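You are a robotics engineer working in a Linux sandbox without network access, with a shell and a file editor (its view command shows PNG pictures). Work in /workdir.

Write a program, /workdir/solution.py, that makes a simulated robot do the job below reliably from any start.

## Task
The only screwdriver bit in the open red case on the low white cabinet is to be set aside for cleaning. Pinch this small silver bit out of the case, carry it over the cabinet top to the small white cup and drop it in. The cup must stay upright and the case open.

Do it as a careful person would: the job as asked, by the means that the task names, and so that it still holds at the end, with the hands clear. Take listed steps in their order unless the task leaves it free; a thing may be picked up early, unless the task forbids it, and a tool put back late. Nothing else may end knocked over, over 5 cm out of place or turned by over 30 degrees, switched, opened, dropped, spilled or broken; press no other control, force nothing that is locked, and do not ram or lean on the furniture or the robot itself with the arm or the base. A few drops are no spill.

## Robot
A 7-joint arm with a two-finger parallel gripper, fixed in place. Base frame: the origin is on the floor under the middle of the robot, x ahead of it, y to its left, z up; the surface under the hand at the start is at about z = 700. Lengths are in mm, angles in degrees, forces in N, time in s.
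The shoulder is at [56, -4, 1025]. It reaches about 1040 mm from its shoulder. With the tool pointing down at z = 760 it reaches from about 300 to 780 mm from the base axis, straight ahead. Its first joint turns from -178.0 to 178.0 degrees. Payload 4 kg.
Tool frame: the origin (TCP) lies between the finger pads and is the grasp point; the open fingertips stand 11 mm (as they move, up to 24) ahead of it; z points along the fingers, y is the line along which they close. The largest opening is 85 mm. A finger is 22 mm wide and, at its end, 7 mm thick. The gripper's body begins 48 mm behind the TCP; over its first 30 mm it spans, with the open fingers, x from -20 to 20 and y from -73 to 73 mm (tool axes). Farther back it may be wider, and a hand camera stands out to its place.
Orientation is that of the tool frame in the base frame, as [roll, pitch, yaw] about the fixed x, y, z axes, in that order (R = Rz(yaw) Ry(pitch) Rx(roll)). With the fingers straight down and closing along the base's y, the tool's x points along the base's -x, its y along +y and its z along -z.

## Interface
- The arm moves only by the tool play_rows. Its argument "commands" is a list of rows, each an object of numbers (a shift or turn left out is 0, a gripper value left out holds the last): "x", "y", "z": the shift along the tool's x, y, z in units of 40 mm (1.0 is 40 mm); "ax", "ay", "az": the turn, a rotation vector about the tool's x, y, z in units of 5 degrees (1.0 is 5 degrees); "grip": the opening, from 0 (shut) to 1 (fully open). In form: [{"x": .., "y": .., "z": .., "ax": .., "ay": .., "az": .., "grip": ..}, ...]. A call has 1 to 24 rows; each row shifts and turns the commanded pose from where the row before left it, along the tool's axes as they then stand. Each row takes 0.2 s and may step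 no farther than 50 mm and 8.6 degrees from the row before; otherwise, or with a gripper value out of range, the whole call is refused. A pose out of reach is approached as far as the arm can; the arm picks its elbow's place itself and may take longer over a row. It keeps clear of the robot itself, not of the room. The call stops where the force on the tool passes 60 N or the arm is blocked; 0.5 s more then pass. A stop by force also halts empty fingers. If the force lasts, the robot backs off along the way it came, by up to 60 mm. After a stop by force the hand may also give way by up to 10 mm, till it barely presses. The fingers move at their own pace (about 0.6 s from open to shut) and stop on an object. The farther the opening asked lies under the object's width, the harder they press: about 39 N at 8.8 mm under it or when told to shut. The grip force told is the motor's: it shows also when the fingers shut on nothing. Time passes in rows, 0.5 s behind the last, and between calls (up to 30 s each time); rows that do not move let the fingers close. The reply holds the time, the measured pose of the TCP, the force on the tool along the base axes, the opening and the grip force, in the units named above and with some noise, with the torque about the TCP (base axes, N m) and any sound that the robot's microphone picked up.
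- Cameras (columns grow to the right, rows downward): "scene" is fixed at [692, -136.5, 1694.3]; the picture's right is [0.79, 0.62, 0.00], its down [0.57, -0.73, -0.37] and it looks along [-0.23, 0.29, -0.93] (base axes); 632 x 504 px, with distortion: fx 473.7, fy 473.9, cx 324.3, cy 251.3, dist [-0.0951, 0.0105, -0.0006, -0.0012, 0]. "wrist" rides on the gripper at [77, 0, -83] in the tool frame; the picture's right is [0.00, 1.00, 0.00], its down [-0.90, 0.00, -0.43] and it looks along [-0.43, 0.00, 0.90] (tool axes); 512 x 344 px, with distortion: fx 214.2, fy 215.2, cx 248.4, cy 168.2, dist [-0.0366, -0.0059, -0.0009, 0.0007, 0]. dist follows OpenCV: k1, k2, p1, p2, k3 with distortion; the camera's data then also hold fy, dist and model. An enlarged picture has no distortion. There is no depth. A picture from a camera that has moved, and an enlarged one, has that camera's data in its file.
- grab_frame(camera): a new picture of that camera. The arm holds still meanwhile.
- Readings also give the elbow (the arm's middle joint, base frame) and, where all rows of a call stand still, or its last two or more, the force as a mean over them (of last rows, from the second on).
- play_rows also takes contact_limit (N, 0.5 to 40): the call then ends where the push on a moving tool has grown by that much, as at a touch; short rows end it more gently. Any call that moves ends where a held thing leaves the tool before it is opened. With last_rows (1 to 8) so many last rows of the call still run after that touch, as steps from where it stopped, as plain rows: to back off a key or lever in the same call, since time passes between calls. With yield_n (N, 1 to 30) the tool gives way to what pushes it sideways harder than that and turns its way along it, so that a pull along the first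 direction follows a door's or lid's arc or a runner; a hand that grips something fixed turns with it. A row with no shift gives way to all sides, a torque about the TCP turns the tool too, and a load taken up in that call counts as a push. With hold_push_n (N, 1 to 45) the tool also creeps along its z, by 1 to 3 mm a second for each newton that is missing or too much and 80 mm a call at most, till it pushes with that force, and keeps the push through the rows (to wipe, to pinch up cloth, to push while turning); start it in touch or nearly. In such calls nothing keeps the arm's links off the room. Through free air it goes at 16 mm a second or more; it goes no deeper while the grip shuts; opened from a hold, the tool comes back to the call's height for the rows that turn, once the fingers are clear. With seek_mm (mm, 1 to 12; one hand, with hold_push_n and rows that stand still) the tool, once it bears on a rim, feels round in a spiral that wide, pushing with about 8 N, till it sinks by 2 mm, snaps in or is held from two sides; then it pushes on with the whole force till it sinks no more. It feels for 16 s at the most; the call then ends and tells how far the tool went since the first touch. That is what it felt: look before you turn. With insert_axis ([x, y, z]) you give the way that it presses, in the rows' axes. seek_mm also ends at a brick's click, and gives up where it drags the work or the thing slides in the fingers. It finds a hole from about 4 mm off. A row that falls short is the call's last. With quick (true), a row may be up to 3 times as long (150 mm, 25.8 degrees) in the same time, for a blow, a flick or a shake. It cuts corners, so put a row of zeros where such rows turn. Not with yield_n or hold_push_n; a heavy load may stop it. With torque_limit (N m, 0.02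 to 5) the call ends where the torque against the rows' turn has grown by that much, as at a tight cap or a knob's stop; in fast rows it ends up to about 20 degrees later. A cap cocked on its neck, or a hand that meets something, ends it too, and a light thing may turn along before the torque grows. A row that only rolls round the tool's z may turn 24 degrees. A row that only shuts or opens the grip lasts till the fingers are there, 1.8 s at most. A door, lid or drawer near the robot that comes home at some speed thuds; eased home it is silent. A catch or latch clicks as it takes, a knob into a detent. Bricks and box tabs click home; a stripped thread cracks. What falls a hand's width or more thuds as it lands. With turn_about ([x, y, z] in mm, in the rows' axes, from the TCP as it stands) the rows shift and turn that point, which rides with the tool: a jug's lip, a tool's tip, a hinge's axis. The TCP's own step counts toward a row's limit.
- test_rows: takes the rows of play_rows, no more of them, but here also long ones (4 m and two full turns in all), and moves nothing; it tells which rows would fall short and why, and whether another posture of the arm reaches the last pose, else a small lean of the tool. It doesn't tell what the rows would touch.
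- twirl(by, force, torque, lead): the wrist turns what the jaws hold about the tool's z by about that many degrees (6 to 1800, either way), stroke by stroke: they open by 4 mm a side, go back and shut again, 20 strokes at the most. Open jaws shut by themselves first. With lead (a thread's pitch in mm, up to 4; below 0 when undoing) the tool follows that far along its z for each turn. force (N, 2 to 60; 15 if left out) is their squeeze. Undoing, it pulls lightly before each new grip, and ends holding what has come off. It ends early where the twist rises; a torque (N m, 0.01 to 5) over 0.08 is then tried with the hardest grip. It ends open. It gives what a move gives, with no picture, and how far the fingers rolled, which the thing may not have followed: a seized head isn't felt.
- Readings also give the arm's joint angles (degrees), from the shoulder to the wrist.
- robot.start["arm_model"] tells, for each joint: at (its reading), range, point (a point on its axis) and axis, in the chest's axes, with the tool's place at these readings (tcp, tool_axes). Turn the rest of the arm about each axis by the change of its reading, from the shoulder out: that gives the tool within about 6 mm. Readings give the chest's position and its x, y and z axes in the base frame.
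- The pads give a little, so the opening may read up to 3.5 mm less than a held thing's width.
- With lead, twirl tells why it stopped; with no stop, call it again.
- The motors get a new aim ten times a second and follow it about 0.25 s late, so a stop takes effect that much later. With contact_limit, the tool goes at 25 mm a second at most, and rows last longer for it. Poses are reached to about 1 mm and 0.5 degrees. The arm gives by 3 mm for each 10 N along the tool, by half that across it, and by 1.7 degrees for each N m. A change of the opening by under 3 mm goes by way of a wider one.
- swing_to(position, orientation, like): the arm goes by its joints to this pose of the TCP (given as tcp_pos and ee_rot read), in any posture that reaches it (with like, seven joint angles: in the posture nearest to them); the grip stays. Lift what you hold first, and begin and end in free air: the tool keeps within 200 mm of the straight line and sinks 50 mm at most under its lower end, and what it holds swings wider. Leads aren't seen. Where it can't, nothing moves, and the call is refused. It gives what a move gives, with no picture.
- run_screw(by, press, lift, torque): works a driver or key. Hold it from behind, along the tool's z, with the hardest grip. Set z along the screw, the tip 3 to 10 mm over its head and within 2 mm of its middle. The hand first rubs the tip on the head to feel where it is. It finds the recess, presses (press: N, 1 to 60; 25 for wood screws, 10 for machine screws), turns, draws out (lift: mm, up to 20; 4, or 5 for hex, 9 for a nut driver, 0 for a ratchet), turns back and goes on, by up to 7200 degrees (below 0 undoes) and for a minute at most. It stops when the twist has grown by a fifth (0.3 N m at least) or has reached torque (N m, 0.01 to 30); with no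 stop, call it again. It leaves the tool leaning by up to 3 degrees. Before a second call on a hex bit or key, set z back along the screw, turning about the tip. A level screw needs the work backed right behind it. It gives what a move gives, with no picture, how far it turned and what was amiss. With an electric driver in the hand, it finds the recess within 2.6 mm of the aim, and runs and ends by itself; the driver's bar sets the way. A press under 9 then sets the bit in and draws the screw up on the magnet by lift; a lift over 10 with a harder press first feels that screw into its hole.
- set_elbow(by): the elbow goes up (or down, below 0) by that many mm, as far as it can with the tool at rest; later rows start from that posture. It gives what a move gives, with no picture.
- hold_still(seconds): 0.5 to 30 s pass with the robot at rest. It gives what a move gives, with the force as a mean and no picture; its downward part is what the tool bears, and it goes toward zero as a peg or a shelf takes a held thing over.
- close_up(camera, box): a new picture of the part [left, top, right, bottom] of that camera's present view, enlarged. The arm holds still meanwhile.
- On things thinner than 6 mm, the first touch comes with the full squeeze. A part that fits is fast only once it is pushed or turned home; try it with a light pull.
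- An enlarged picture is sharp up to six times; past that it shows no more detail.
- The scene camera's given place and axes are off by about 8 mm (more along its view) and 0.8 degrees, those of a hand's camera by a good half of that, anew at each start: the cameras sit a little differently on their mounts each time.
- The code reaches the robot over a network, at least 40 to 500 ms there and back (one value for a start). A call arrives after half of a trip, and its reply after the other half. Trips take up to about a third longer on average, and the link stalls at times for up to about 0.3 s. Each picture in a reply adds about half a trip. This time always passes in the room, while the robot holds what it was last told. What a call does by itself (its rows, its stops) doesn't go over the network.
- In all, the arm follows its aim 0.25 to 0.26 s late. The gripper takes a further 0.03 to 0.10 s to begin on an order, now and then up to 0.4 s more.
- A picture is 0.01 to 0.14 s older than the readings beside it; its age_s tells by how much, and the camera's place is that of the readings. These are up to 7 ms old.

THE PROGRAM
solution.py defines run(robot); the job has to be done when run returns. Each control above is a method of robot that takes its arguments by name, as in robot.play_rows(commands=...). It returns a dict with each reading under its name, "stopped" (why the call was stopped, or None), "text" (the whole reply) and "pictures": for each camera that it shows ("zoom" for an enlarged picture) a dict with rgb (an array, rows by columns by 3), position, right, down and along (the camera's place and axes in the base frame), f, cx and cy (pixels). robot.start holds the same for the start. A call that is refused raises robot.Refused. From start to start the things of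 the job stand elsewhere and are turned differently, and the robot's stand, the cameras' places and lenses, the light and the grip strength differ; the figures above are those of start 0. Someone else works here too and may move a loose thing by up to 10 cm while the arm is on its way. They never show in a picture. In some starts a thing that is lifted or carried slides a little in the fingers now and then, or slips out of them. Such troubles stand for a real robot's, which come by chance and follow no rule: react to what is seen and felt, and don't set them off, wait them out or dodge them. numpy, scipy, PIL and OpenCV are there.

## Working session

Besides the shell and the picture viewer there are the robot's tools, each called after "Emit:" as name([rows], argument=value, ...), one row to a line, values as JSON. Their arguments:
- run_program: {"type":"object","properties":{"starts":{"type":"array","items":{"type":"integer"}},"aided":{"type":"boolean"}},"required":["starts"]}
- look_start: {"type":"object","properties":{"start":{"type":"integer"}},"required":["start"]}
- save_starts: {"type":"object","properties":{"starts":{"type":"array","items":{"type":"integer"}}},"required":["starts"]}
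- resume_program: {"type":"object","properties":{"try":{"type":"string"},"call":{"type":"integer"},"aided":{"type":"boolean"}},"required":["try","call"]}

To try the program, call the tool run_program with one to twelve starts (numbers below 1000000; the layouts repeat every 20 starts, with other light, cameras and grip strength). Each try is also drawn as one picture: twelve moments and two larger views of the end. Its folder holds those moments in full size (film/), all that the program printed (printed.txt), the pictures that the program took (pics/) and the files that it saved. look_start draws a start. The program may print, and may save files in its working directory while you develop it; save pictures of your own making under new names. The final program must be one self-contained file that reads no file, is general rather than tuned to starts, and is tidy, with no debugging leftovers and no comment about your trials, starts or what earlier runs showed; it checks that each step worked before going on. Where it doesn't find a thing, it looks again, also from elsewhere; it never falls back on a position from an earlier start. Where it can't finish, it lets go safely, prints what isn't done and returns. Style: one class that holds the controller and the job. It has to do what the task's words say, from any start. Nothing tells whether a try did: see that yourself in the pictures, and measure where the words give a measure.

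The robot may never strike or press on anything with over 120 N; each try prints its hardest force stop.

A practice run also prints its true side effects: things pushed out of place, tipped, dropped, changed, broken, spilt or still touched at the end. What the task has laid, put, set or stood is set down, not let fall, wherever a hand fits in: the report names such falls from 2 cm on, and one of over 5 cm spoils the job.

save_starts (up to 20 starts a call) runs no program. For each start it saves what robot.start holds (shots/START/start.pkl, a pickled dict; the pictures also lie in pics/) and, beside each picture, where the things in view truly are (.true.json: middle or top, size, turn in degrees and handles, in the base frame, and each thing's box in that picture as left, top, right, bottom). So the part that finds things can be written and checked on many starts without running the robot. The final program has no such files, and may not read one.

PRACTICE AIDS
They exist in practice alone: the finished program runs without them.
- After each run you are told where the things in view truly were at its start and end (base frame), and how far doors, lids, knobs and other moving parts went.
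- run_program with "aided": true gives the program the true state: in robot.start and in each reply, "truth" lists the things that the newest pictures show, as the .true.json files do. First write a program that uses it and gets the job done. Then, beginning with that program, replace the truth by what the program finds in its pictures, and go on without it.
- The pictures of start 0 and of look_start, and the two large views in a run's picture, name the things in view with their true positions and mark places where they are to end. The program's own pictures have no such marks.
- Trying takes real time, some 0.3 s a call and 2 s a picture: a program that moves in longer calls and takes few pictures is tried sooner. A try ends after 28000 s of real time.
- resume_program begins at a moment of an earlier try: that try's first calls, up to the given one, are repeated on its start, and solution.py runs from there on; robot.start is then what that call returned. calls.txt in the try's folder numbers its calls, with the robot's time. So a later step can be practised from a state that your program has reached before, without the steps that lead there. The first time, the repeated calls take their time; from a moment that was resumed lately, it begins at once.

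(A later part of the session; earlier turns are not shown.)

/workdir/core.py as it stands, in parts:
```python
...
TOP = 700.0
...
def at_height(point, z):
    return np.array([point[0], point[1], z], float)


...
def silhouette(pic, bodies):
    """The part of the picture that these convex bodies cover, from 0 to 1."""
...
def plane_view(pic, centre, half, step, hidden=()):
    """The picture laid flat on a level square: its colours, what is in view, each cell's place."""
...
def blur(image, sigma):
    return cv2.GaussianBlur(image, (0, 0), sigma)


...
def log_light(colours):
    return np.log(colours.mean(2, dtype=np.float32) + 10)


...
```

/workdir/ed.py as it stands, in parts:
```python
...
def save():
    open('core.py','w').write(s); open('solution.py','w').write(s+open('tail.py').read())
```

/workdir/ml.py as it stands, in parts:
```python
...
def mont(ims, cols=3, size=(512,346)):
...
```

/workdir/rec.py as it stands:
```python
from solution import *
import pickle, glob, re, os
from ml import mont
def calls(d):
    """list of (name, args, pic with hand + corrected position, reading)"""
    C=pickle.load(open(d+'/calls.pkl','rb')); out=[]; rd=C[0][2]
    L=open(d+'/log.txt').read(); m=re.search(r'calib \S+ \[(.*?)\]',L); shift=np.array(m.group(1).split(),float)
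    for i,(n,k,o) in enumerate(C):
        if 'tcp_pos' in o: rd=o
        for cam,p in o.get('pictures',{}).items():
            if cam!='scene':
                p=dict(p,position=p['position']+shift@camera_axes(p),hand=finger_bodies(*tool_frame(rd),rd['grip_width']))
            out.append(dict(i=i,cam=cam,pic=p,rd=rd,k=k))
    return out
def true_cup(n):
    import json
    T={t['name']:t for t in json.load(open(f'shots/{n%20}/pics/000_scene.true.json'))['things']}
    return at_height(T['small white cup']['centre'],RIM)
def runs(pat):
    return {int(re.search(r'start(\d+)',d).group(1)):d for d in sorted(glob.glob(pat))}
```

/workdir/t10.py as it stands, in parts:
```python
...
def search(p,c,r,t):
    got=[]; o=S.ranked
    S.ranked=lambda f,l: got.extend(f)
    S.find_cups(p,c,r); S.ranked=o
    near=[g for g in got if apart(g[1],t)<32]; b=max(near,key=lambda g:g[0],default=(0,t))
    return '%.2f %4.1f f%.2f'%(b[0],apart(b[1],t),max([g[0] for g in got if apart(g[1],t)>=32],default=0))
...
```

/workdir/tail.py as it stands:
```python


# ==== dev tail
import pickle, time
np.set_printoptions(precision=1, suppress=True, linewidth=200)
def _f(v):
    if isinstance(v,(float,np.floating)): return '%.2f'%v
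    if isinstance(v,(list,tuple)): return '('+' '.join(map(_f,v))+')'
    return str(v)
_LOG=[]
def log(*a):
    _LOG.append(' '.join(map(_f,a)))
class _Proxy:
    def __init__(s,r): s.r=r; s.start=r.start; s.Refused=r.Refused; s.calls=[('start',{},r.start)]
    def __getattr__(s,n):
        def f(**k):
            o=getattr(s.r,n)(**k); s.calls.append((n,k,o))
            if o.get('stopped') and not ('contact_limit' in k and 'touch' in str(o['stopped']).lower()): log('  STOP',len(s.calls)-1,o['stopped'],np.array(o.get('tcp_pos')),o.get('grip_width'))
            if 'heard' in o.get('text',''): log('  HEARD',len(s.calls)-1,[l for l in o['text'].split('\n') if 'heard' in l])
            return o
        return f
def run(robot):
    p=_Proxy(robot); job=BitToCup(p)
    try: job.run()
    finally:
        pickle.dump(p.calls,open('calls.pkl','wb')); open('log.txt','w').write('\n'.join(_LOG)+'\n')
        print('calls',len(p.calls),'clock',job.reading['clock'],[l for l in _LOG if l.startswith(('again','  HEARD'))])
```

```bash
cd /workdir && for n in 144 148 150 152 154; do echo "=== $n"; grep -v cupfits runs/009_start$n/log.txt | cut -c1-260 | head -60; done
```

```text
=== 144
scene ([511.5 453.5 778. ]) ([763.  -18.8 -45. ])
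calib 1.00 [1.4 3.9 3. ]
confirm find_cups [511.5 453.5 778. ] ([515.5 472.5 778. ] [503.5 468.5 778. ] [508.5 477.5 778. ])
confirm find_cases [763.  -18.8 -45. ] ([767.6  -4.8 314.5])
bits in case ((0.75 [735.5 -34.  709. ] -33.08))
plan 2.98 [737.8 -30.5 704. ] 146.92 6.30 20.30 [-0. -0.  0.]
bits ((0.74 [736.4 -34.9 709. ] -33.35))
  STOP 17 stopped in row 6: the force on the tool changed by as much as was asked; the commanded pose now lies on the row's line, as far along as the tool got [739.2 -31.4 728.1] 20.40
touch [ 0.5 -0.   0.3] True
shut 6.10 39.50
  HEARD 20 (heard: thud)
SLIP [691.   73.  844.7]
again carry [691.   73.  844.7]
TRUTH driver bit [692.  13. 703.] 67.00 90
confirm find_cups [515.5 472.5 778. ] ([515.  471.5 778. ] [519.5 470.  778. ] [511. 479. 778.])
bits ((0.20 [688.2  16.2 704. ] 78.76))
confirm find_cases [767.6  -4.8 314.5] ([767.5  -5.5 315. ])
bits in case ()
bits ((0.52 [ 724.9 -123.1  704. ] -32.19))
plan -0.98 [ 734.9 -123.4  700. ] -2.19 17.96 31.96 [-0. -0.  0.]
bits ((0.19 [745.4 -89.2 704. ] 34.11))
again pinch [ 734.1 -122.6  774.5]
bits ()
confirm find_cases [767.5  -5.5 315. ] ([767.3  -5.2 315. ])
bits in case ()
bits ((0.51 [ 722.1 -121.4  704. ] -33.85) (0.30 [ 736.7 -131.2  704. ] -57.12))
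bits ()
confirm find_cases [767.3  -5.2 315. ] ([766.7  -6.7 315. ])
bits in case ()
bits ((0.26 [ 890.6 -122.3  704. ] 51.35) (0.17 [ 727.4 -104.5  704. ] 65.84))
bits ()
confirm find_cases [766.7  -6.7 315. ] ([768.5  -7.7 314.5])
bits in case ()
bits ((0.31 [ 793.4 -136.6  704. ] -45.94))
plan 4.35 [ 800.3 -143.8  700. ] -45.94 6.30 20.30 [-6.  -6.7  0. ]
bits ((0.31 [ 799.9 -173.5  704. ] 61.23) (0.23 [ 818.  -157.1  704. ] 44.07) (0.23 [ 753.7 -176.3  704. ] -36.00))
again pinch [ 790.7 -137.   772.8]
bits ((0.21 [688.2  14.5 704. ] 72.00))
confirm find_cases [768.5  -7.7 314.5] ([767.3  -5.3 314.5])
bits in case ()
bits ((0.48 [ 721.  -122.4  704. ] -35.25) (0.28 [ 735.8 -131.3  704. ] -56.32))
bits ()
confirm find_cases [767.3  -5.3 314.5] ([766.5  -6.3 315. ])
bits in case ()
bits ((0.18 [ 891.1 -120.4  704. ] 49.35))
bits ()
confirm find_cases [766.5  -6.3 315. ] ([768.6  -8.2 315. ])
bits in case ()
bits ((0.31 [ 794.3 -136.9  704. ] -47.59))
plan -11.36 [ 735.8 -131.3  700. ] 93.68 17.96 31.96 [-0. -0.  0.]
bits ()
again pinch [ 735.6 -132.   774.2]
bits ()
confirm find_cases [768.6  -8.2 315. ] ([767.4  -5.3 315. ])
bits in case ()
bits ((0.55 [ 736.2 -130.8  704. ] -56.03) (0.46 [ 715.2 -128.1  704. ] -50.64) (0.16 [689.8  14.9 704. ] 72.00))
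bits ()
confirm find_cases [767.4  -5.3 315. ] ([766.8  -6.5 315. ])
bits in case ()
bits ((0.15 [ 891.9 -120.   704. ] 61.31) (0.15 [ 725.4 -106.1  704. ] 64.88))
=== 148
scene ([531.  258.5 778. ]) ([767.5 -23.1 314. ])
calib 1.00 [ 2.3  3.  -2.8]
confirm find_cups [531.  258.5 778. ] ([532. 272. 778.] [524.5 279.5 778. ])
confirm find_cases [767.5 -23.1 314. ] ([769.3  -6.  314. ])
bits in case ((0.77 [736.5 -35.2 709. ] -33.36))
plan 2.41 [738.8 -31.7 704. ] 146.64 6.30 20.30 [-0. -0.  0.]
bits ((0.84 [736.7 -35.4 709. ] -33.49))
  STOP 17 stopped in row 7: the force on the tool changed by as much as was asked; the commanded pose now lies on the row's line, as far along as the tool got [739.2 -32.  728. ] 20.20
touch [ 0.2 -0.1  0.2] True
shut 6.00 29.30
  HEARD 20 (heard: thud)
SLIP [675.4  61.8 843.9]
again carry [675.4  61.8 843.9]
TRUTH driver bit [690.  15. 703.] 99.00 90
confirm find_cups [532. 272. 778.] ([532. 271. 778.])
bits ((0.17 [548.6  43.3 704. ] 56.82))
confirm find_cases [769.3  -6.  314. ] ([769.5  -5.6 314.5])
bits in case ()
bits ((0.52 [ 725.2 -125.4  704. ] -32.53))
plan -4.96 [ 730.6 -117.   700. ] 57.47 25.00 39.00 [ 0. -0.  0.]
bits ((0.18 [ 703.4 -132.   704. ] 83.77))
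again pinch [ 730.9 -116.5  773.5]
bits ()
confirm find_cases [769.5  -5.6 314.5] ([770.4  -5.5 314.5])
bits in case ()
bits ((0.55 [ 726.4 -125.2  704. ] -33.52) (0.16 [728.7  15.2 704. ] 56.68))
bits ()
confirm find_cases [770.4  -5.5 314.5] ([767.3  -6.9 315.5])
bits in case ()
bits ((0.32 [ 739.1 -102.7  704. ] -60.00) (0.23 [ 889.2 -127.9  704. ] 48.22))
bits ()
confirm find_cases [767.3  -6.9 315.5] ([768.2  -7.9 315.5])
bits in case ()
bits ((0.28 [ 789.2 -137.5  704. ] -47.09))
plan -9.25 [730.4 -96.1 700. ] -60.00 6.30 20.30 [-0. -0.  0.]
bits ((0.32 [ 773.3 -137.8  704. ] 47.05))
again pinch [730.5 -96.6 774.4]
bits ((0.16 [548.5  42.8 704. ] 56.45))
confirm find_cases [768.2  -7.9 315.5] ([770.1  -5.1 314.5])
bits in case ()
bits ((0.53 [ 728.  -126.1  704. ] -37.60) (0.15 [729.3  15.9 704. ] 54.12))
bits ()
confirm find_cases [770.1  -5.1 314.5] ([767.3  -6.6 315. ])
bits in case ()
bits ((0.29 [ 890.8 -125.4  704. ] 46.95))
bits ()
confirm find_cases [767.3  -6.6 315. ] ([768.4  -7.9 315. ])
bits in case ()
bits ((0.32 [ 789.9 -137.4  704. ] -44.29))
plan 1.49 [ 797.  -144.3  700. ] -44.29 6.30 20.30 [-5.2 -6.1  0. ]
bits ((0.33 [ 801.3 -173.8  704. ] 60.48) (0.21 [ 825.5 -151.4  704. ] 45.23))
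again pinch [ 789.4 -137.5  776.5]
bits ((0.21 [548.6  43.1 704. ] 56.37))
confirm find_cases [768.4  -7.9 315. ] ([770.3  -5.  314. ])
bits in case ()
bits ((0.51 [ 727.9 -125.7  704. ] -37.15))
bits ()
confirm find_cases [770.3  -5.  314. ] ([767.5  -6.8 315. ])
bits in case ()
bits ((0.27 [ 890.6 -126.7  704. ] 47.35))
=== 150
scene ([531. 234. 778.]) ([774.4  -5.8 314. ])
calib 1.00 [ 4.5 -0.4 -3.3]
confirm find_cups [531. 234. 778.] ([525.  232.5 778. ] [522.5 241.  778. ] [529. 229. 778.])
confirm find_cases [774.4  -5.8 314. ] ([768.9  -5.7 315. ])
bits in case ((0.72 [737.3 -35.1 709. ] -32.92))
plan 3.29 [739.5 -31.5 704. ] 147.08 6.30 20.30 [-0. -0.  0.]
bits ((0.81 [737.5 -35.  709. ] -33.38))
  STOP 17 stopped in row 7: the force on the tool changed by as much as was asked; the commanded pose now lies on the row's line, as far along as the tool got [739.3 -31.6 727.9] 20.40
touch [-0.5 -0.1  0.1] True
shut 5.90 35.60
SLIP [685.5  33.7 843.8]
again carry [685.5  33.7 843.8]
TRUTH driver bit [739.  23. 703.] 79.00 90
confirm find_cups [525.  232.5 778. ] ([524.  232.5 778. ] [517.  240.5 778. ] [517.  240.5 778. ])
bits ()
confirm find_cases [768.9  -5.7 315. ] ([770.   -5.2 314.5])
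bits in case ()
bits ((0.49 [ 735.6 -127.7  704. ] -48.47) (0.30 [ 717.1 -130.3  704. ] -50.63))
plan 4.20 [ 739.3 -124.3  700. ] -138.47 25.00 39.00 [ 0. -0.  0.]
bits ((0.63 [ 760.2 -105.4  704. ] -46.31) (0.20 [ 698.9 -151.3  704. ] 29.99))
again pinch [ 740.1 -124.9  775.3]
bits ()
confirm find_cases [770.   -5.2 314.5] ([769.9  -4.8 315. ])
bits in case ()
bits ((0.52 [ 736.6 -129.1  704. ] -52.78) (0.26 [ 724.  -119.9  704. ] -28.87))
bits ()
confirm find_cases [769.9  -4.8 315. ] ([767.3  -6.8 315.5])
bits in case ()
bits ((0.27 [ 891.6 -125.6  704. ] 49.91) (0.24 [738.   27.8 704. ] 49.74))
bits ((0.33 [736.9  28.8 704. ] 47.05) (0.22 [561.4 -78.7 704. ] -2.11))
confirm find_cases [767.3  -6.8 315.5] ([768.3  -7.7 -44.5])
bits in case ()
bits ((0.33 [ 793.7 -136.   704. ] -40.94))
plan 1.18 [ 799.3 -144.3  700. ] -55.94 12.56 26.56 [-7.7 -6.4  0. ]
bits ((0.24 [ 814.5 -159.7  704. ] 23.71) (0.23 [ 801.3 -172.2  704. ] 55.82))
again pinch [ 792.5 -135.   774.7]
bits ()
confirm find_cases [768.3  -7.7 -44.5] ([770.2  -6.4 315. ])
bits in case ()
bits ((0.51 [ 726.4 -122.5  704. ] -27.80))
bits ()
confirm find_cases [770.2  -6.4 315. ] ([767.9  -6.9 -44.5])
bits in case ()
bits ((0.28 [ 727.8 -107.4  704. ] 60.06) (0.28 [ 892.  -126.7  704. ] 49.41) (0.26 [738.  27. 704.] 49.40))
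bits ((0.31 [737.   28.6 704. ] 47.73))
confirm find_cases [767.9  -6.9 -44.5] ([767.7  -7.2 -44.5])
bits in case ()
bits ((0.32 [ 791.8 -136.1  704. ] -44.55) (0.15 [737.2  29.5 704. ] 48.00))
plan -9.48 [736.8  38.8 700. ] 77.73 17.96 25.96 [ 0. -0.  0.]
bits ()
again pinch [736.3  38.2 774.9]
bits ()
confirm find_cases [767.7  -7.2 -44.5] ([770.5  -4.8 314.5])
bits in case ()
bits ((0.50 [ 729.4 -120.3  704. ] -25.74))
bits ((0.16 [651.3  96.7 704. ] -12.00))
confirm find_cases [770.5  -4.8 314.5] ([767.7  -7.2 315.5])
bits in case ()
bits ((0.34 [ 729.  -106.1  704. ] 60.12) (0.24 [738.   27.1 704. ] 48.93) (0.22 [ 891.5 -128.6  704. ] 53.89) (0.15 [651.4  96.  704. ] -12.00))
bits ((0.31 [736.7  27.9 704. ] 47.02))
=== 152
scene ([509.5 323.5 778. ]) ([805.9  20.2 314.5])
calib 1.00 [0.8 1.3 1.1]
confirm find_cups [509.5 323.5 778. ] ([509.5 327.5 778. ] [501.5 332.5 778. ] [501.5 332.5 778. ])
confirm find_cases [805.9  20.2 314.5] ([803.3  30.2 314.5])
bits in case ((0.76 [771.1   1.2 709. ] -32.61))
plan 2.98 [773.4   4.7 704. ] 147.39 6.30 20.30 [-0.5 -0.9  0. ]
bits ((0.78 [772.3   0.6 709. ] -32.50))
  STOP 17 stopped in row 7: the force on the tool changed by as much as was asked; the commanded pose now lies on the row's line, as far along as the tool got [774.1   4.6 728.2] 19.70
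touch [-0.1  0.3  0.2] True
shut 5.90 42.10
  HEARD 20 (heard: thud)
SLIP [510.4 327.8 849.4]
TRUTH driver bit [518. 289. 703.] -75.00 0
rim 0.77 [510. 327. 778.]
rim 0.79 [509.5 327.  778. ]
rim 0.82 [509.5 328.  778. ]
again carry [510.4 327.8 849.4]
confirm find_cups [509.5 328.  778. ] ([509.5 327.5 778. ] [500.5 330.5 778. ] [502. 332. 778.])
bits ()
confirm find_cases [803.3  30.2 314.5] ([802.8  30.3 315. ])
bits in case ()
bits ((0.42 [766.5 -98.6 704. ] -31.49) (0.33 [930.9  81.9 704. ] -39.64) (0.22 [752.1 -86.5 704. ] -49.94))
plan 3.95 [766.5 -98.6 700. ] -1.49 17.96 31.96 [-0. -1.  0.]
bits ()
again pinch [765.4 -97.9 773.9]
bits ()
confirm find_cases [802.8  30.3 315. ] ([803.1  30.5 315. ])
bits in case ()
bits ((0.41 [765.6 -97.9 704. ] -39.65) (0.36 [931.7  82.  704. ] -41.79) (0.21 [753.3 -85.5 704. ] -28.91))
bits ()
confirm find_cases [803.1  30.5 315. ] ([802.3  29.4 315. ])
bits in case ()
bits ((0.30 [774.2 -67.  704. ] -54.46) (0.24 [931.8 -77.1 704. ] -47.97))
bits ()
confirm find_cases [802.3  29.4 315. ] ([804.4  28.1 315. ])
bits in case ()
bits ()
plan -9.57 [924.2  88.7 700. ] -41.79 6.30 20.30 [-22.7 -31.7   0. ]
bits ()
again pinch [885.5 115.4 757.8]
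bits ()
confirm find_cases [804.4  28.1 315. ] ([802.4  29.6 315. ])
bits in case ()
bits ((0.47 [745.1 -98.4 704. ] -58.54) (0.38 [930.3  81.4 704. ] -40.51))
plan -7.07 [753.7 -93.2 700. ] 31.46 25.00 39.00 [ 0. -0.  0.]
bits ((0.24 [ 709.2 -137.1  704. ] 57.79))
again pinch [753.6 -92.7 774.9]
bits ()
confirm find_cases [802.4  29.6 315. ] ([803.1  30.1 315. ])
bits in case ()
bits ((0.42 [766.4 -98.8 704. ] -32.66) (0.33 [931.5  81.2 704. ] -41.18) (0.19 [753.4 -85.9 704. ] -34.53))
bits ()
confirm find_cases [803.1  30.1 315. ] ([802.4  29.6 315. ])
bits in case ()
bits ((0.36 [923.8 -73.2 704. ] -29.95) (0.31 [774.7 -67.4 704. ] -52.34))
bits ()
confirm find_cases [802.4  29.6 315. ] ([804.2  28.  315. ])
bits in case ()
bits ()
plan 2.35 [927.4 -75.3 700. ] 60.05 25.00 39.00 [ 29.  -26.1   0. ]
=== 154
scene ([590.5 325.  778. ]) ([797.1  36.7 315. ])
calib 1.00 [2.9 0.6 1.8]
confirm find_cups [590.5 325.  778. ] ([599. 318. 778.])
confirm find_cases [797.1  36.7 315. ] ([803.1  29.3 315. ])
bits in case ((0.64 [771.7   0.3 709. ] -33.24))
plan 3.80 [774.    3.8 704. ] 146.76 6.30 20.30 [-0.5 -0.9  0. ]
bits ((0.66 [771.9  -0.2 709. ] -33.76))
  STOP 17 stopped in row 5: the force on the tool changed by as much as was asked; the commanded pose now lies on the row's line, as far along as the tool got [773.7   3.8 728.1] 19.60
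touch [-0.2  0.2  0.1] True
shut 5.90 22.80
SLIP [600.5 318.7 849.1]
TRUTH driver bit [649. 270. 703.] 168.00 90
rim 0.79 [599. 318. 778.]
rim 0.79 [598.5 318.5 778. ]
rim 0.80 [599. 319. 778.]
again carry [600.5 318.7 849.1]
confirm find_cups [599. 319. 778.] ([599.5 318.  778. ] [593. 325. 778.])
bits ()
confirm find_cases [803.1  29.3 315. ] ([804.5  30.1 314.5])
bits in case ()
bits ((0.47 [766.9 -98.3 704. ] -27.94) (0.16 [753.8 -87.4 704. ] -64.35))
plan 6.74 [766.9 -98.3 700. ] 2.06 17.96 31.96 [ 0. -1.  0.]
bits ()
again pinch [766.  -96.5 773.1]
bits ()
confirm find_cases [804.5  30.1 314.5] ([804.3  29.5 315. ])
bits in case ()
bits ((0.46 [767.3 -99.  704. ] -25.95) (0.20 [753.8 -87.7 704. ] -61.69))
bits ()
confirm find_cases [804.3  29.5 315. ] ([802.8  29.8 315. ])
bits in case ()
bits ((0.41 [775.4 -69.6 704. ] -51.50) (0.37 [928.3 -77.6 704. ] -37.11))
plan 3.48 [767.5 -75.8 700. ] 38.50 25.00 39.00 [ 0. -0.  0.]
bits ((0.24 [ 813.4 -103.5  704. ] -61.11))
again pinch [767.5 -76.3 772.7]
bits ((0.22 [646.6 271.6 704. ] 36.50))
confirm find_cases [802.8  29.8 315. ] ([804.6  29.6 314.5])
bits in case ()
bits ((0.48 [767.3 -99.1 704. ] -27.36) (0.23 [753.3 -87.9 704. ] -69.37))
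bits ()
confirm find_cases [804.6  29.6 314.5] ([803.4  30.3 314.5])
bits in case ()
bits ((0.40 [930.5 -77.7 704. ] -32.68) (0.40 [774.9 -68.6 704. ] -51.72))
plan -8.75 [925.1 -86.1 700. ] 57.32 25.00 39.00 [ 28.2 -27.    0. ]
bits ((0.53 [934.5 -41.2 704. ] -40.49) (0.27 [907.5 -47.4 704. ] 31.11) (0.16 [893.1 -64.7 704. ] 24.71))
again pinch [ 882.9 -126.6  772.7]
bits ((0.24 [647.3 271.7 704. ] 36.71))
confirm find_cases [803.4  30.3 314.5] ([803.6  29.1 315. ])
bits in case ()
bits ((0.40 [767.2 -99.6 704. ] -31.49) (0.39 [932.6  80.1 704. ] -42.79) (0.23 [754.4 -86.2 704. ] -27.44))
bits ()
confirm find_cases [803.6  29.1 315. ] ([803.   29.8 315. ])
bits in case ()
bits ((0.41 [774.8 -68.1 704. ] -53.40) (0.37 [930.4 -77.8 704. ] -39.51))
bits ((0.58 [648.2 272.6 704. ] 38.73))
plan 4.24 [648.2 272.6 700. ] 128.73 25.00 39.00 [-0. -0.  0.]
bits ()
again pinch [647.8 271.7 773.9]
bits ()
confirm find_cases [803.   29.8 315. ] ([804.   29.4 315. ])
```

View /workdir/runs/009_start144/film.png

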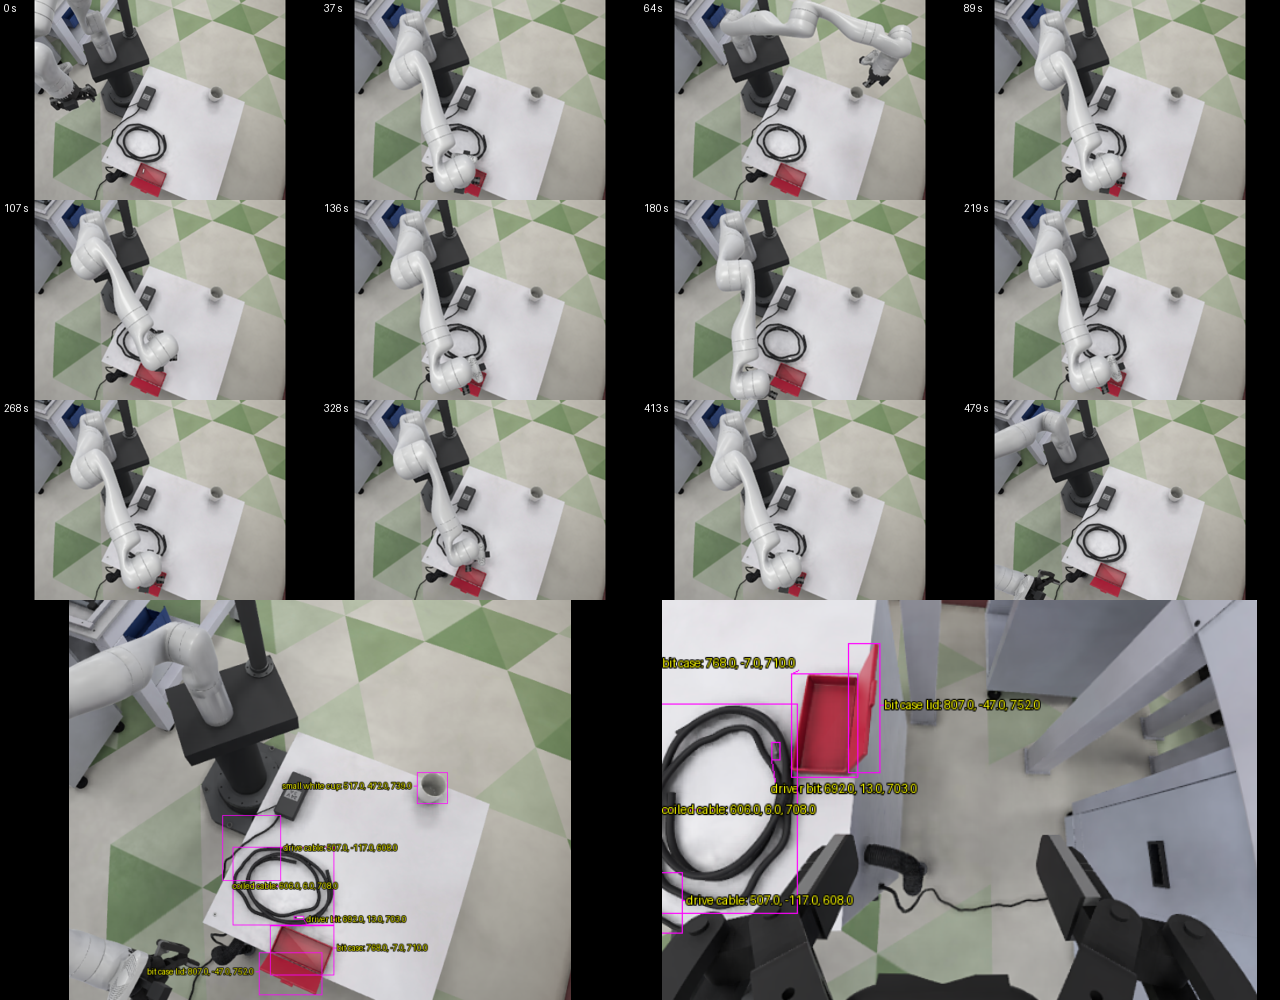

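```bash
cd /workdir && cat ml.py; cat > t12.py <<'E'
from rec import *
import sys
R=runs('runs/009_*')
ims=[]
for n in (144,148,150,152,154):
    C=[c for c in calls(R[n]) if c['cam']!='scene']
    # after slip
    k=0
    for c in C:
        if c['i']<22: continue
        T={t['name']:t for t in c['rd'].get('truth',[])}
        im=c['pic']['rgb'].copy()
        ims.append(cv2.putText(cv2.resize(im,(384,258)),f"{n} {c['i']}",(5,20),0,0.6,(255,255,0),2))
        k+=1
        if k>=8: break
rows=[np.hstack(ims[i:i+4]) for i in range(0,len(ims),4)]
from PIL import Image
Image.fromarray(np.vstack(rows[:6])).save('v/a.png');Image.fromarray(np.vstack(rows[6:])).save('v/b.png')
E
python3 t12.py
```

```text
import pickle, numpy as np, cv2, sys
def mont(ims, cols=3, size=(512,346)):
    out=[]
    for n,im in ims:
        c=np.zeros((size[1],size[0],3),np.uint8)
        s=min(size[0]/im.shape[1],size[1]/im.shape[0])
        if abs(s-1)>0.01: im=cv2.resize(im,None,fx=s,fy=s,interpolation=cv2.INTER_CUBIC if s>1 else cv2.INTER_AREA)
        im=im[:size[1],:size[0]]
        if im.ndim==2: im=np.dstack([im]*3)
        c[:im.shape[0],:im.shape[1]]=im[:,:,::-1]
        cv2.putText(c,str(n),(3,16),0,0.55,(255,0,0),2)
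        out.append(c)
    while len(out)%cols: out.append(np.zeros_like(out[0]))
    return np.vstack([np.hstack(out[k:k+cols]) for k in range(0,len(out),cols)])
if __name__=='__main__':
    L=pickle.load(open(sys.argv[1],'rb'))
    names=sys.argv[3:]
    ims=[(l[0],list(l[1]['pictures'].values())[0]['rgb']) for l in L if not names or l[0] in names]
    cv2.imwrite(sys.argv[2],mont(ims))
```

View /workdir/v/a.png

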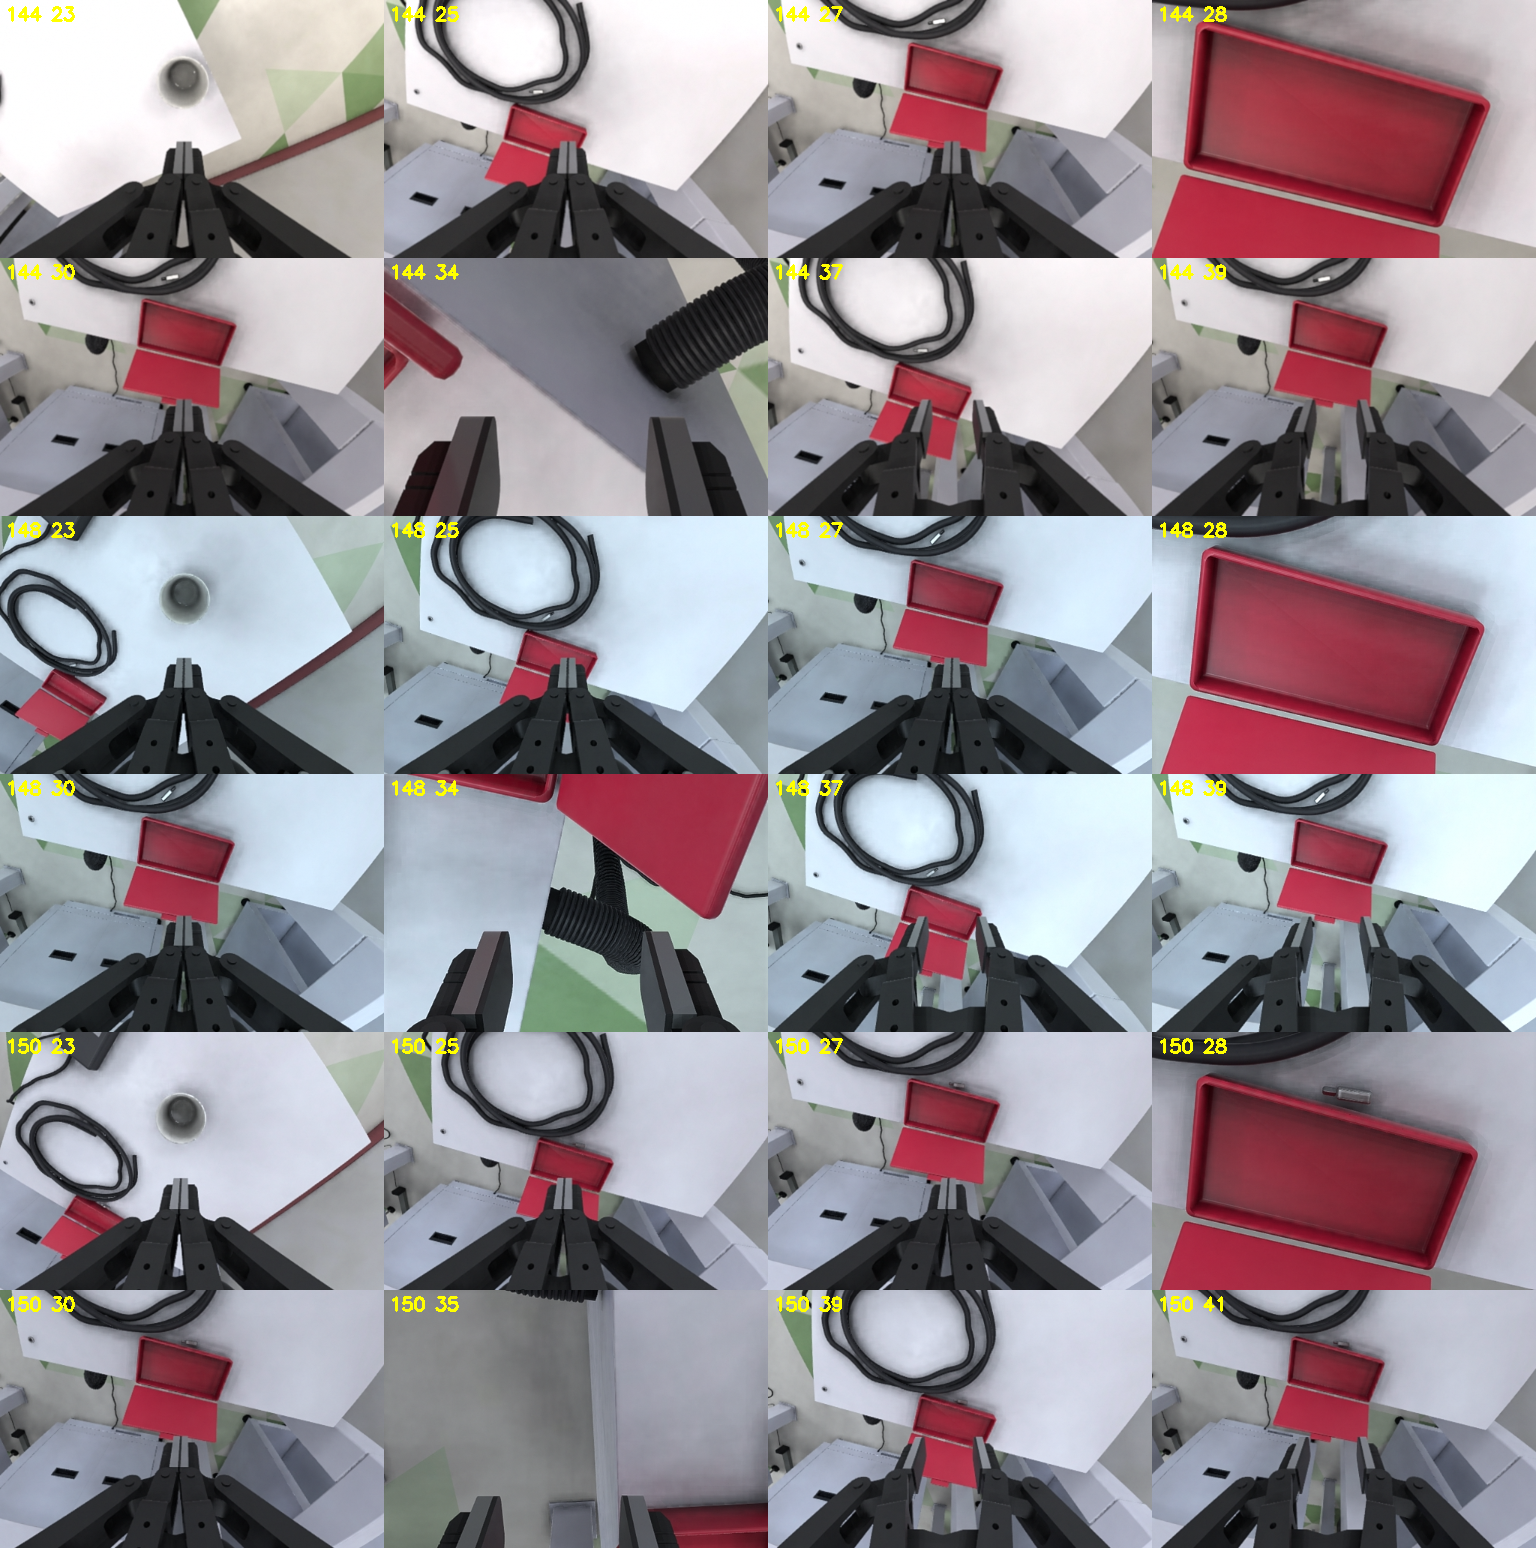

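```bash
cd /workdir && cat core.py tail.py > solution.py && cp core.py core_v1.py
```

```text
(no output)
```

Emit:
run_program(starts=[1017,2038,3059,4060,5081,6102,7123,8144,9165,10186,11207,12228], aided=true)

```text
start 1017: the program ran to its end; ended at 51 s after 32 calls; force stops 0; side effects: none; picture: runs/010_start1017/film.png
truly, at the start (base frame, mm): driver bit middle [774.0, -72.0, 707.0], turned -124.0 degrees; small white cup middle [597.0, 424.0, 739.0], turned -143.0 degrees; coiled cable middle [642.0, -30.0, 708.0]; power brick middle [418.0, 81.0, 715.0], turned -135.0 degrees; bit case middle [803.0, -42.0, 710.0], turned -135.0 degrees; bit case lid middle [843.0, -82.0, 752.0], turned to 120.0 degrees (shut 0.0, open 120.0); drive cable middle [542.0, -152.0, 608.0]; thin lead middle [479.0, -91.0, 582.0]
truly, at the end (base frame, mm): driver bit middle [599.0, 423.0, 711.0], turned 66.0 degrees; small white cup middle [597.0, 424.0, 739.0], turned -143.0 degrees
truly, parts that move: bit case lid turns from 0 (shut) to 120 (open) degrees: 120 at the start, 120 to 120 on the way, 120 at the end
Done: the bit lies in the cup.
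calls 33 clock 51.3 []

start 2038: the program ran to its end; ended at 49 s after 32 calls; force stops 0; side effects: none; picture: runs/010_start2038/film.png
truly, at the start (base frame, mm): driver bit middle [774.0, -1.0, 707.0], turned -124.0 degrees; small white cup middle [623.0, 414.0, 739.0], turned -118.0 degrees; power brick middle [417.0, 152.0, 715.0], turned -135.0 degrees; coiled cable middle [642.0, 41.0, 708.0]; drive cable middle [542.0, -81.0, 608.0]
truly, at the end (base frame, mm): driver bit middle [624.0, 415.0, 711.0], turned -83.0 degrees; small white cup middle [623.0, 414.0, 739.0], turned -118.0 degrees; power brick middle [417.0, 152.0, 715.0], turned -135.0 degrees; coiled cable middle [642.0, 41.0, 708.0]
truly, parts that move: bit case lid turns from 0 (shut) to 120 (open) degrees: 120 at the start, 120 to 120 on the way, 120 at the end
Done: the bit lies in the cup.
calls 33 clock 49.3 []

start 3059: the program ran to its end; ended at 63 s after 32 calls; force stops 0; side effects: none; picture: runs/010_start3059/film.png
truly, at the start (base frame, mm): driver bit middle [739.0, -37.0, 707.0], turned -124.0 degrees; small white cup middle [406.0, 228.0, 739.0], turned -27.0 degrees; coiled cable middle [606.0, 6.0, 708.0]; power brick middle [382.0, 117.0, 715.0], turned -135.0 degrees; bit case lid middle [807.0, -46.0, 752.0], turned to 120.0 degrees (shut 0.0, open 120.0); bit case middle [768.0, -7.0, 710.0], turned -135.0 degrees; drive cable middle [507.0, -117.0, 608.0]; thin lead middle [443.0, -56.0, 582.0]
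truly, at the end (base frame, mm): driver bit middle [408.0, 227.0, 711.0], turned -86.0 degrees; small white cup middle [406.0, 228.0, 739.0], turned -27.0 degrees; power brick middle [382.0, 117.0, 715.0], turned -135.0 degrees; coiled cable middle [606.0, 6.0, 708.0]; bit case middle [768.0, -7.0, 710.0], turned -135.0 degrees; thin lead middle [443.0, -56.0, 582.0]
truly, parts that move: bit case lid turns from 0 (shut) to 120 (open) degrees: 120 at the start, 120 to 120 on the way, 120 at the end
Done: the bit lies in the cup.
calls 33 clock 62.8 []

start 4060: the program ran to its end; ended at 52 s after 32 calls; force stops 0; side effects: none; picture: runs/010_start4060/film.png
truly, at the start (base frame, mm): driver bit middle [809.0, -37.0, 707.0], turned -124.0 degrees; small white cup middle [410.0, 266.0, 739.0], turned 106.0 degrees; power brick middle [453.0, 117.0, 715.0], turned -135.0 degrees; coiled cable middle [677.0, 6.0, 708.0]
truly, at the end (base frame, mm): driver bit middle [414.0, 268.0, 711.0], turned -82.0 degrees; small white cup middle [410.0, 266.0, 739.0], turned 106.0 degrees; power brick middle [453.0, 117.0, 715.0], turned -135.0 degrees; coiled cable middle [677.0, 6.0, 708.0]
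truly, parts that move: bit case lid turns from 0 (shut) to 120 (open) degrees: 120 at the start, 120 to 120 on the way, 120 at the end
Done: the bit lies in the cup.
calls 33 clock 51.5 []

start 5081: the program ran to its end; ended at 50 s after 32 calls; force stops 0; side effects: none; picture: runs/010_start5081/film.png
truly, at the start (base frame, mm): driver bit middle [809.0, -37.0, 707.0], turned -124.0 degrees; small white cup middle [642.0, 204.0, 739.0], turned 109.0 degrees; power brick middle [453.0, 117.0, 715.0], turned -135.0 degrees
truly, at the end (base frame, mm): driver bit middle [641.0, 204.0, 711.0], turned -100.0 degrees; small white cup middle [642.0, 204.0, 739.0], turned 109.0 degrees; coiled cable middle [677.0, 6.0, 708.0]; power brick middle [453.0, 117.0, 715.0], turned -135.0 degrees; bit case middle [840.0, -6.0, 710.0], turned -135.0 degrees; bit case lid middle [879.0, -45.0, 752.0], turned to 120.0 degrees (shut 0.0, open 120.0)
truly, parts that move: bit case lid turns from 0 (shut) to 120 (open) degrees: 120 at the start, 120 to 120 on the way, 120 at the end
Done: the bit lies in the cup.
calls 33 clock 49.8 []

start 6102: the program ran to its end; ended at 71 s after 32 calls; force stops 0; side effects: none; picture: runs/010_start6102/film.png
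truly, at the start (base frame, mm): driver bit middle [739.0, -37.0, 707.0], turned -124.0 degrees; small white cup middle [575.0, 236.0, 739.0], turned 160.0 degrees
truly, at the end (base frame, mm): driver bit middle [583.0, 234.0, 711.0], turned -97.0 degrees; small white cup middle [575.0, 236.0, 739.0], turned 160.0 degrees; coiled cable middle [606.0, 6.0, 708.0]; power brick middle [382.0, 117.0, 715.0], turned -135.0 degrees; bit case middle [768.0, -7.0, 710.0], turned -135.0 degrees; bit case lid middle [808.0, -46.0, 752.0], turned to 120.0 degrees (shut 0.0, open 120.0)
truly, parts that move: bit case lid turns from 0 (shut) to 120 (open) degrees: 120 at the start, 120 to 120 on the way, 120 at the end
Done: the bit lies in the cup.
calls 33 clock 71.0 []

start 7123: the program ran to its end; ended at 55 s after 32 calls; force stops 0; side effects: none; picture: runs/010_start7123/film.png
truly, at the start (base frame, mm): driver bit middle [739.0, -37.0, 707.0], turned -124.0 degrees; small white cup middle [558.0, 271.0, 739.0], turned -33.0 degrees; power brick middle [382.0, 117.0, 715.0], turned -135.0 degrees
truly, at the end (base frame, mm): driver bit middle [560.0, 270.0, 711.0], turned -92.0 degrees; small white cup middle [558.0, 271.0, 739.0], turned -33.0 degrees; coiled cable middle [606.0, 6.0, 708.0]; power brick middle [382.0, 117.0, 715.0], turned -135.0 degrees; bit case middle [768.0, -7.0, 710.0], turned -135.0 degrees; bit case lid middle [807.0, -47.0, 752.0], turned to 120.0 degrees (shut 0.0, open 120.0)
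truly, parts that move: bit case lid turns from 0 (shut) to 120 (open) degrees: 120 at the start, 120 to 120 on the way, 120 at the end
Done: the bit lies in the cup.
calls 33 clock 55.2 []

start 8144: the program ran to its end; ended at 53 s after 32 calls; force stops 0; side effects: none; picture: runs/010_start8144/film.png
truly, at the start (base frame, mm): driver bit middle [739.0, -37.0, 707.0], turned -124.0 degrees; small white cup middle [517.0, 472.0, 739.0], turned 109.0 degrees; power brick middle [382.0, 117.0, 715.0], turned -135.0 degrees; coiled cable middle [606.0, 6.0, 708.0]
truly, at the end (base frame, mm): driver bit middle [519.0, 473.0, 711.0], turned -74.0 degrees; small white cup middle [517.0, 472.0, 739.0], turned 109.0 degrees
truly, parts that move: bit case lid turns from 0 (shut) to 120 (open) degrees: 120 at the start, 120 to 120 on the way, 120 at the end
Done: the bit lies in the cup.
calls 33 clock 52.7 []

start 9165: the program ran to its end; ended at 46 s after 32 calls; force stops 0; side effects: none; picture: runs/010_start9165/film.png
truly, at the start (base frame, mm): driver bit middle [774.0, -72.0, 707.0], turned -124.0 degrees; small white cup middle [460.0, 164.0, 739.0], turned 48.0 degrees; power brick middle [418.0, 81.0, 715.0], turned -135.0 degrees; coiled cable middle [642.0, -30.0, 708.0]
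truly, at the end (base frame, mm): driver bit middle [463.0, 165.0, 711.0], turned -102.0 degrees; small white cup middle [460.0, 164.0, 739.0], turned 48.0 degrees; power brick middle [418.0, 81.0, 715.0], turned -135.0 degrees; coiled cable middle [642.0, -30.0, 708.0]; bit case middle [803.0, -42.0, 710.0], turned -135.0 degrees; thin lead middle [479.0, -91.0, 582.0]; drive cable middle [542.0, -152.0, 608.0]; bit case lid middle [843.0, -82.0, 752.0], turned to 120.0 degrees (shut 0.0, open 120.0)
truly, parts that move: bit case lid turns from 0 (shut) to 120 (open) degrees: 120 at the start, 120 to 120 on the way, 120 at the end
Done: the bit lies in the cup.
calls 33 clock 45.9 []

start 10186: the program ran to its end; ended at 70 s after 32 calls; force stops 0; side effects: none; picture: runs/010_start10186/film.png
truly, at the start (base frame, mm): driver bit middle [739.0, -37.0, 707.0], turned -124.0 degrees; small white cup middle [588.0, 262.0, 739.0], turned -124.0 degrees; coiled cable middle [606.0, 6.0, 708.0]; power brick middle [382.0, 117.0, 715.0], turned -135.0 degrees
truly, at the end (base frame, mm): driver bit middle [588.0, 263.0, 711.0], turned -93.0 degrees; small white cup middle [588.0, 262.0, 739.0], turned -124.0 degrees; coiled cable middle [606.0, 6.0, 708.0]; power brick middle [382.0, 117.0, 715.0], turned -135.0 degrees; bit case middle [768.0, -7.0, 710.0], turned -135.0 degrees; bit case lid middle [807.0, -46.0, 752.0], turned to 120.0 degrees (shut 0.0, open 120.0)
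truly, parts that move: bit case lid turns from 0 (shut) to 120 (open) degrees: 120 at the start, 120 to 120 on the way, 120 at the end
Done: the bit lies in the cup.
calls 33 clock 69.7 []

start 11207: the program ran to its end; ended at 68 s after 32 calls; force stops 0; side effects: none; picture: runs/010_start11207/film.png
truly, at the start (base frame, mm): driver bit middle [774.0, -1.0, 707.0], turned -124.0 degrees; small white cup middle [531.0, 374.0, 739.0], turned 40.0 degrees; coiled cable middle [642.0, 41.0, 708.0]
truly, at the end (base frame, mm): driver bit middle [532.0, 376.0, 711.0], turned -81.0 degrees; small white cup middle [531.0, 374.0, 739.0], turned 40.0 degrees; power brick middle [417.0, 152.0, 715.0], turned -135.0 degrees; coiled cable middle [642.0, 41.0, 708.0]
truly, parts that move: bit case lid turns from 0 (shut) to 120 (open) degrees: 120 at the start, 120 to 120 on the way, 120 at the end
Done: the bit lies in the cup.
calls 33 clock 68.0 []

start 12228: the program ran to its end; ended at 58 s after 32 calls; force stops 0; side effects: none; picture: runs/010_start12228/film.png
truly, at the start (base frame, mm): driver bit middle [739.0, -37.0, 707.0], turned -124.0 degrees; small white cup middle [533.0, 272.0, 739.0], turned 79.0 degrees; drive cable middle [507.0, -117.0, 608.0]
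truly, at the end (base frame, mm): driver bit middle [536.0, 273.0, 711.0], turned -94.0 degrees; small white cup middle [533.0, 272.0, 739.0], turned 79.0 degrees; power brick middle [382.0, 117.0, 715.0], turned -135.0 degrees; coiled cable middle [606.0, 6.0, 708.0]; bit case middle [769.0, -6.0, 710.0], turned -135.0 degrees; bit case lid middle [808.0, -45.0, 752.0], turned to 120.0 degrees (shut 0.0, open 120.0)
truly, parts that move: bit case lid turns from 0 (shut) to 120 (open) degrees: 120 at the start, 120 to 120 on the way, 120 at the end
Done: the bit lies in the cup.
calls 33 clock 57.6 []
```

```bash
cd /workdir && cat > t13.py <<'E'
from rec import *
import json, sys
from ml import mont
MAP_C=np.array([580,0,TOP]); MAP_H=600; MAP_S=4.0
def bare_top(pic, thing, thr=0.012):
    light=blur(log_light(pic["rgb"]),1.2)
    plain=(np.hypot(*np.gradient(light))<thr)&(silhouette(pic,pic["hand"])==0)&(light>np.percentile(light,90)-0.45)
    plain=cv2.morphologyEx(plain.astype(np.uint8),cv2.MORPH_OPEN,np.ones((5,5),np.uint8))
    _,labels=cv2.connectedComponents(plain,connectivity=4)
    cells,seen,places=plane_view(dict(pic,rgb=labels),MAP_C,MAP_H,MAP_S)
    near=seen&(np.linalg.norm(places-at_height(thing,TOP),axis=2)<130)&(cells>0)&(cells==cells.round())
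    best=np.bincount(cells[near].astype(int),minlength=1).argmax()
    return seen&(cells==best)&(best>0),places
if __name__=='__main__':
  ims=[]
  R={**runs('runs/007_*'),**runs('runs/008_*'),**runs('runs/010_*')}
  for n,d in R.items():
    C=[c for c in calls(d) if c['cam']=='wrist' and c['i']>0]
    T={t['name']:t for t in json.load(open(f'shots/{n%20}/pics/000_scene.true.json'))['things']}
    cup=true_cup(n); L=open(d+'/log.txt').read()
    case=np.array(re.search(r'confirm find_cases \[.*?\] \(\[(.*?)\]',L).group(1).split(),float)
    b0,places=bare_top(C[0]['pic'],cup); b1,_=bare_top(C[1]['pic'],case)
    im=np.zeros(b0.shape+(3,),np.uint8); im[...,0]=b0*200; im[...,1]=b1*200
    corners=np.array([(616,631),(1040,215),(620,-208),(181,227)])+case[:2]-(768,-7)
    cv2.polylines(im,[((corners-MAP_C[:2]+MAP_H)/MAP_S).astype(np.int32)],True,(0,100,255),1)
    ims.append((n,im[70:,20:]))
  cv2.imwrite('v/a.png',mont(ims,6,(256,210)))
E
python3 t13.py
```

```text
(no output)
```

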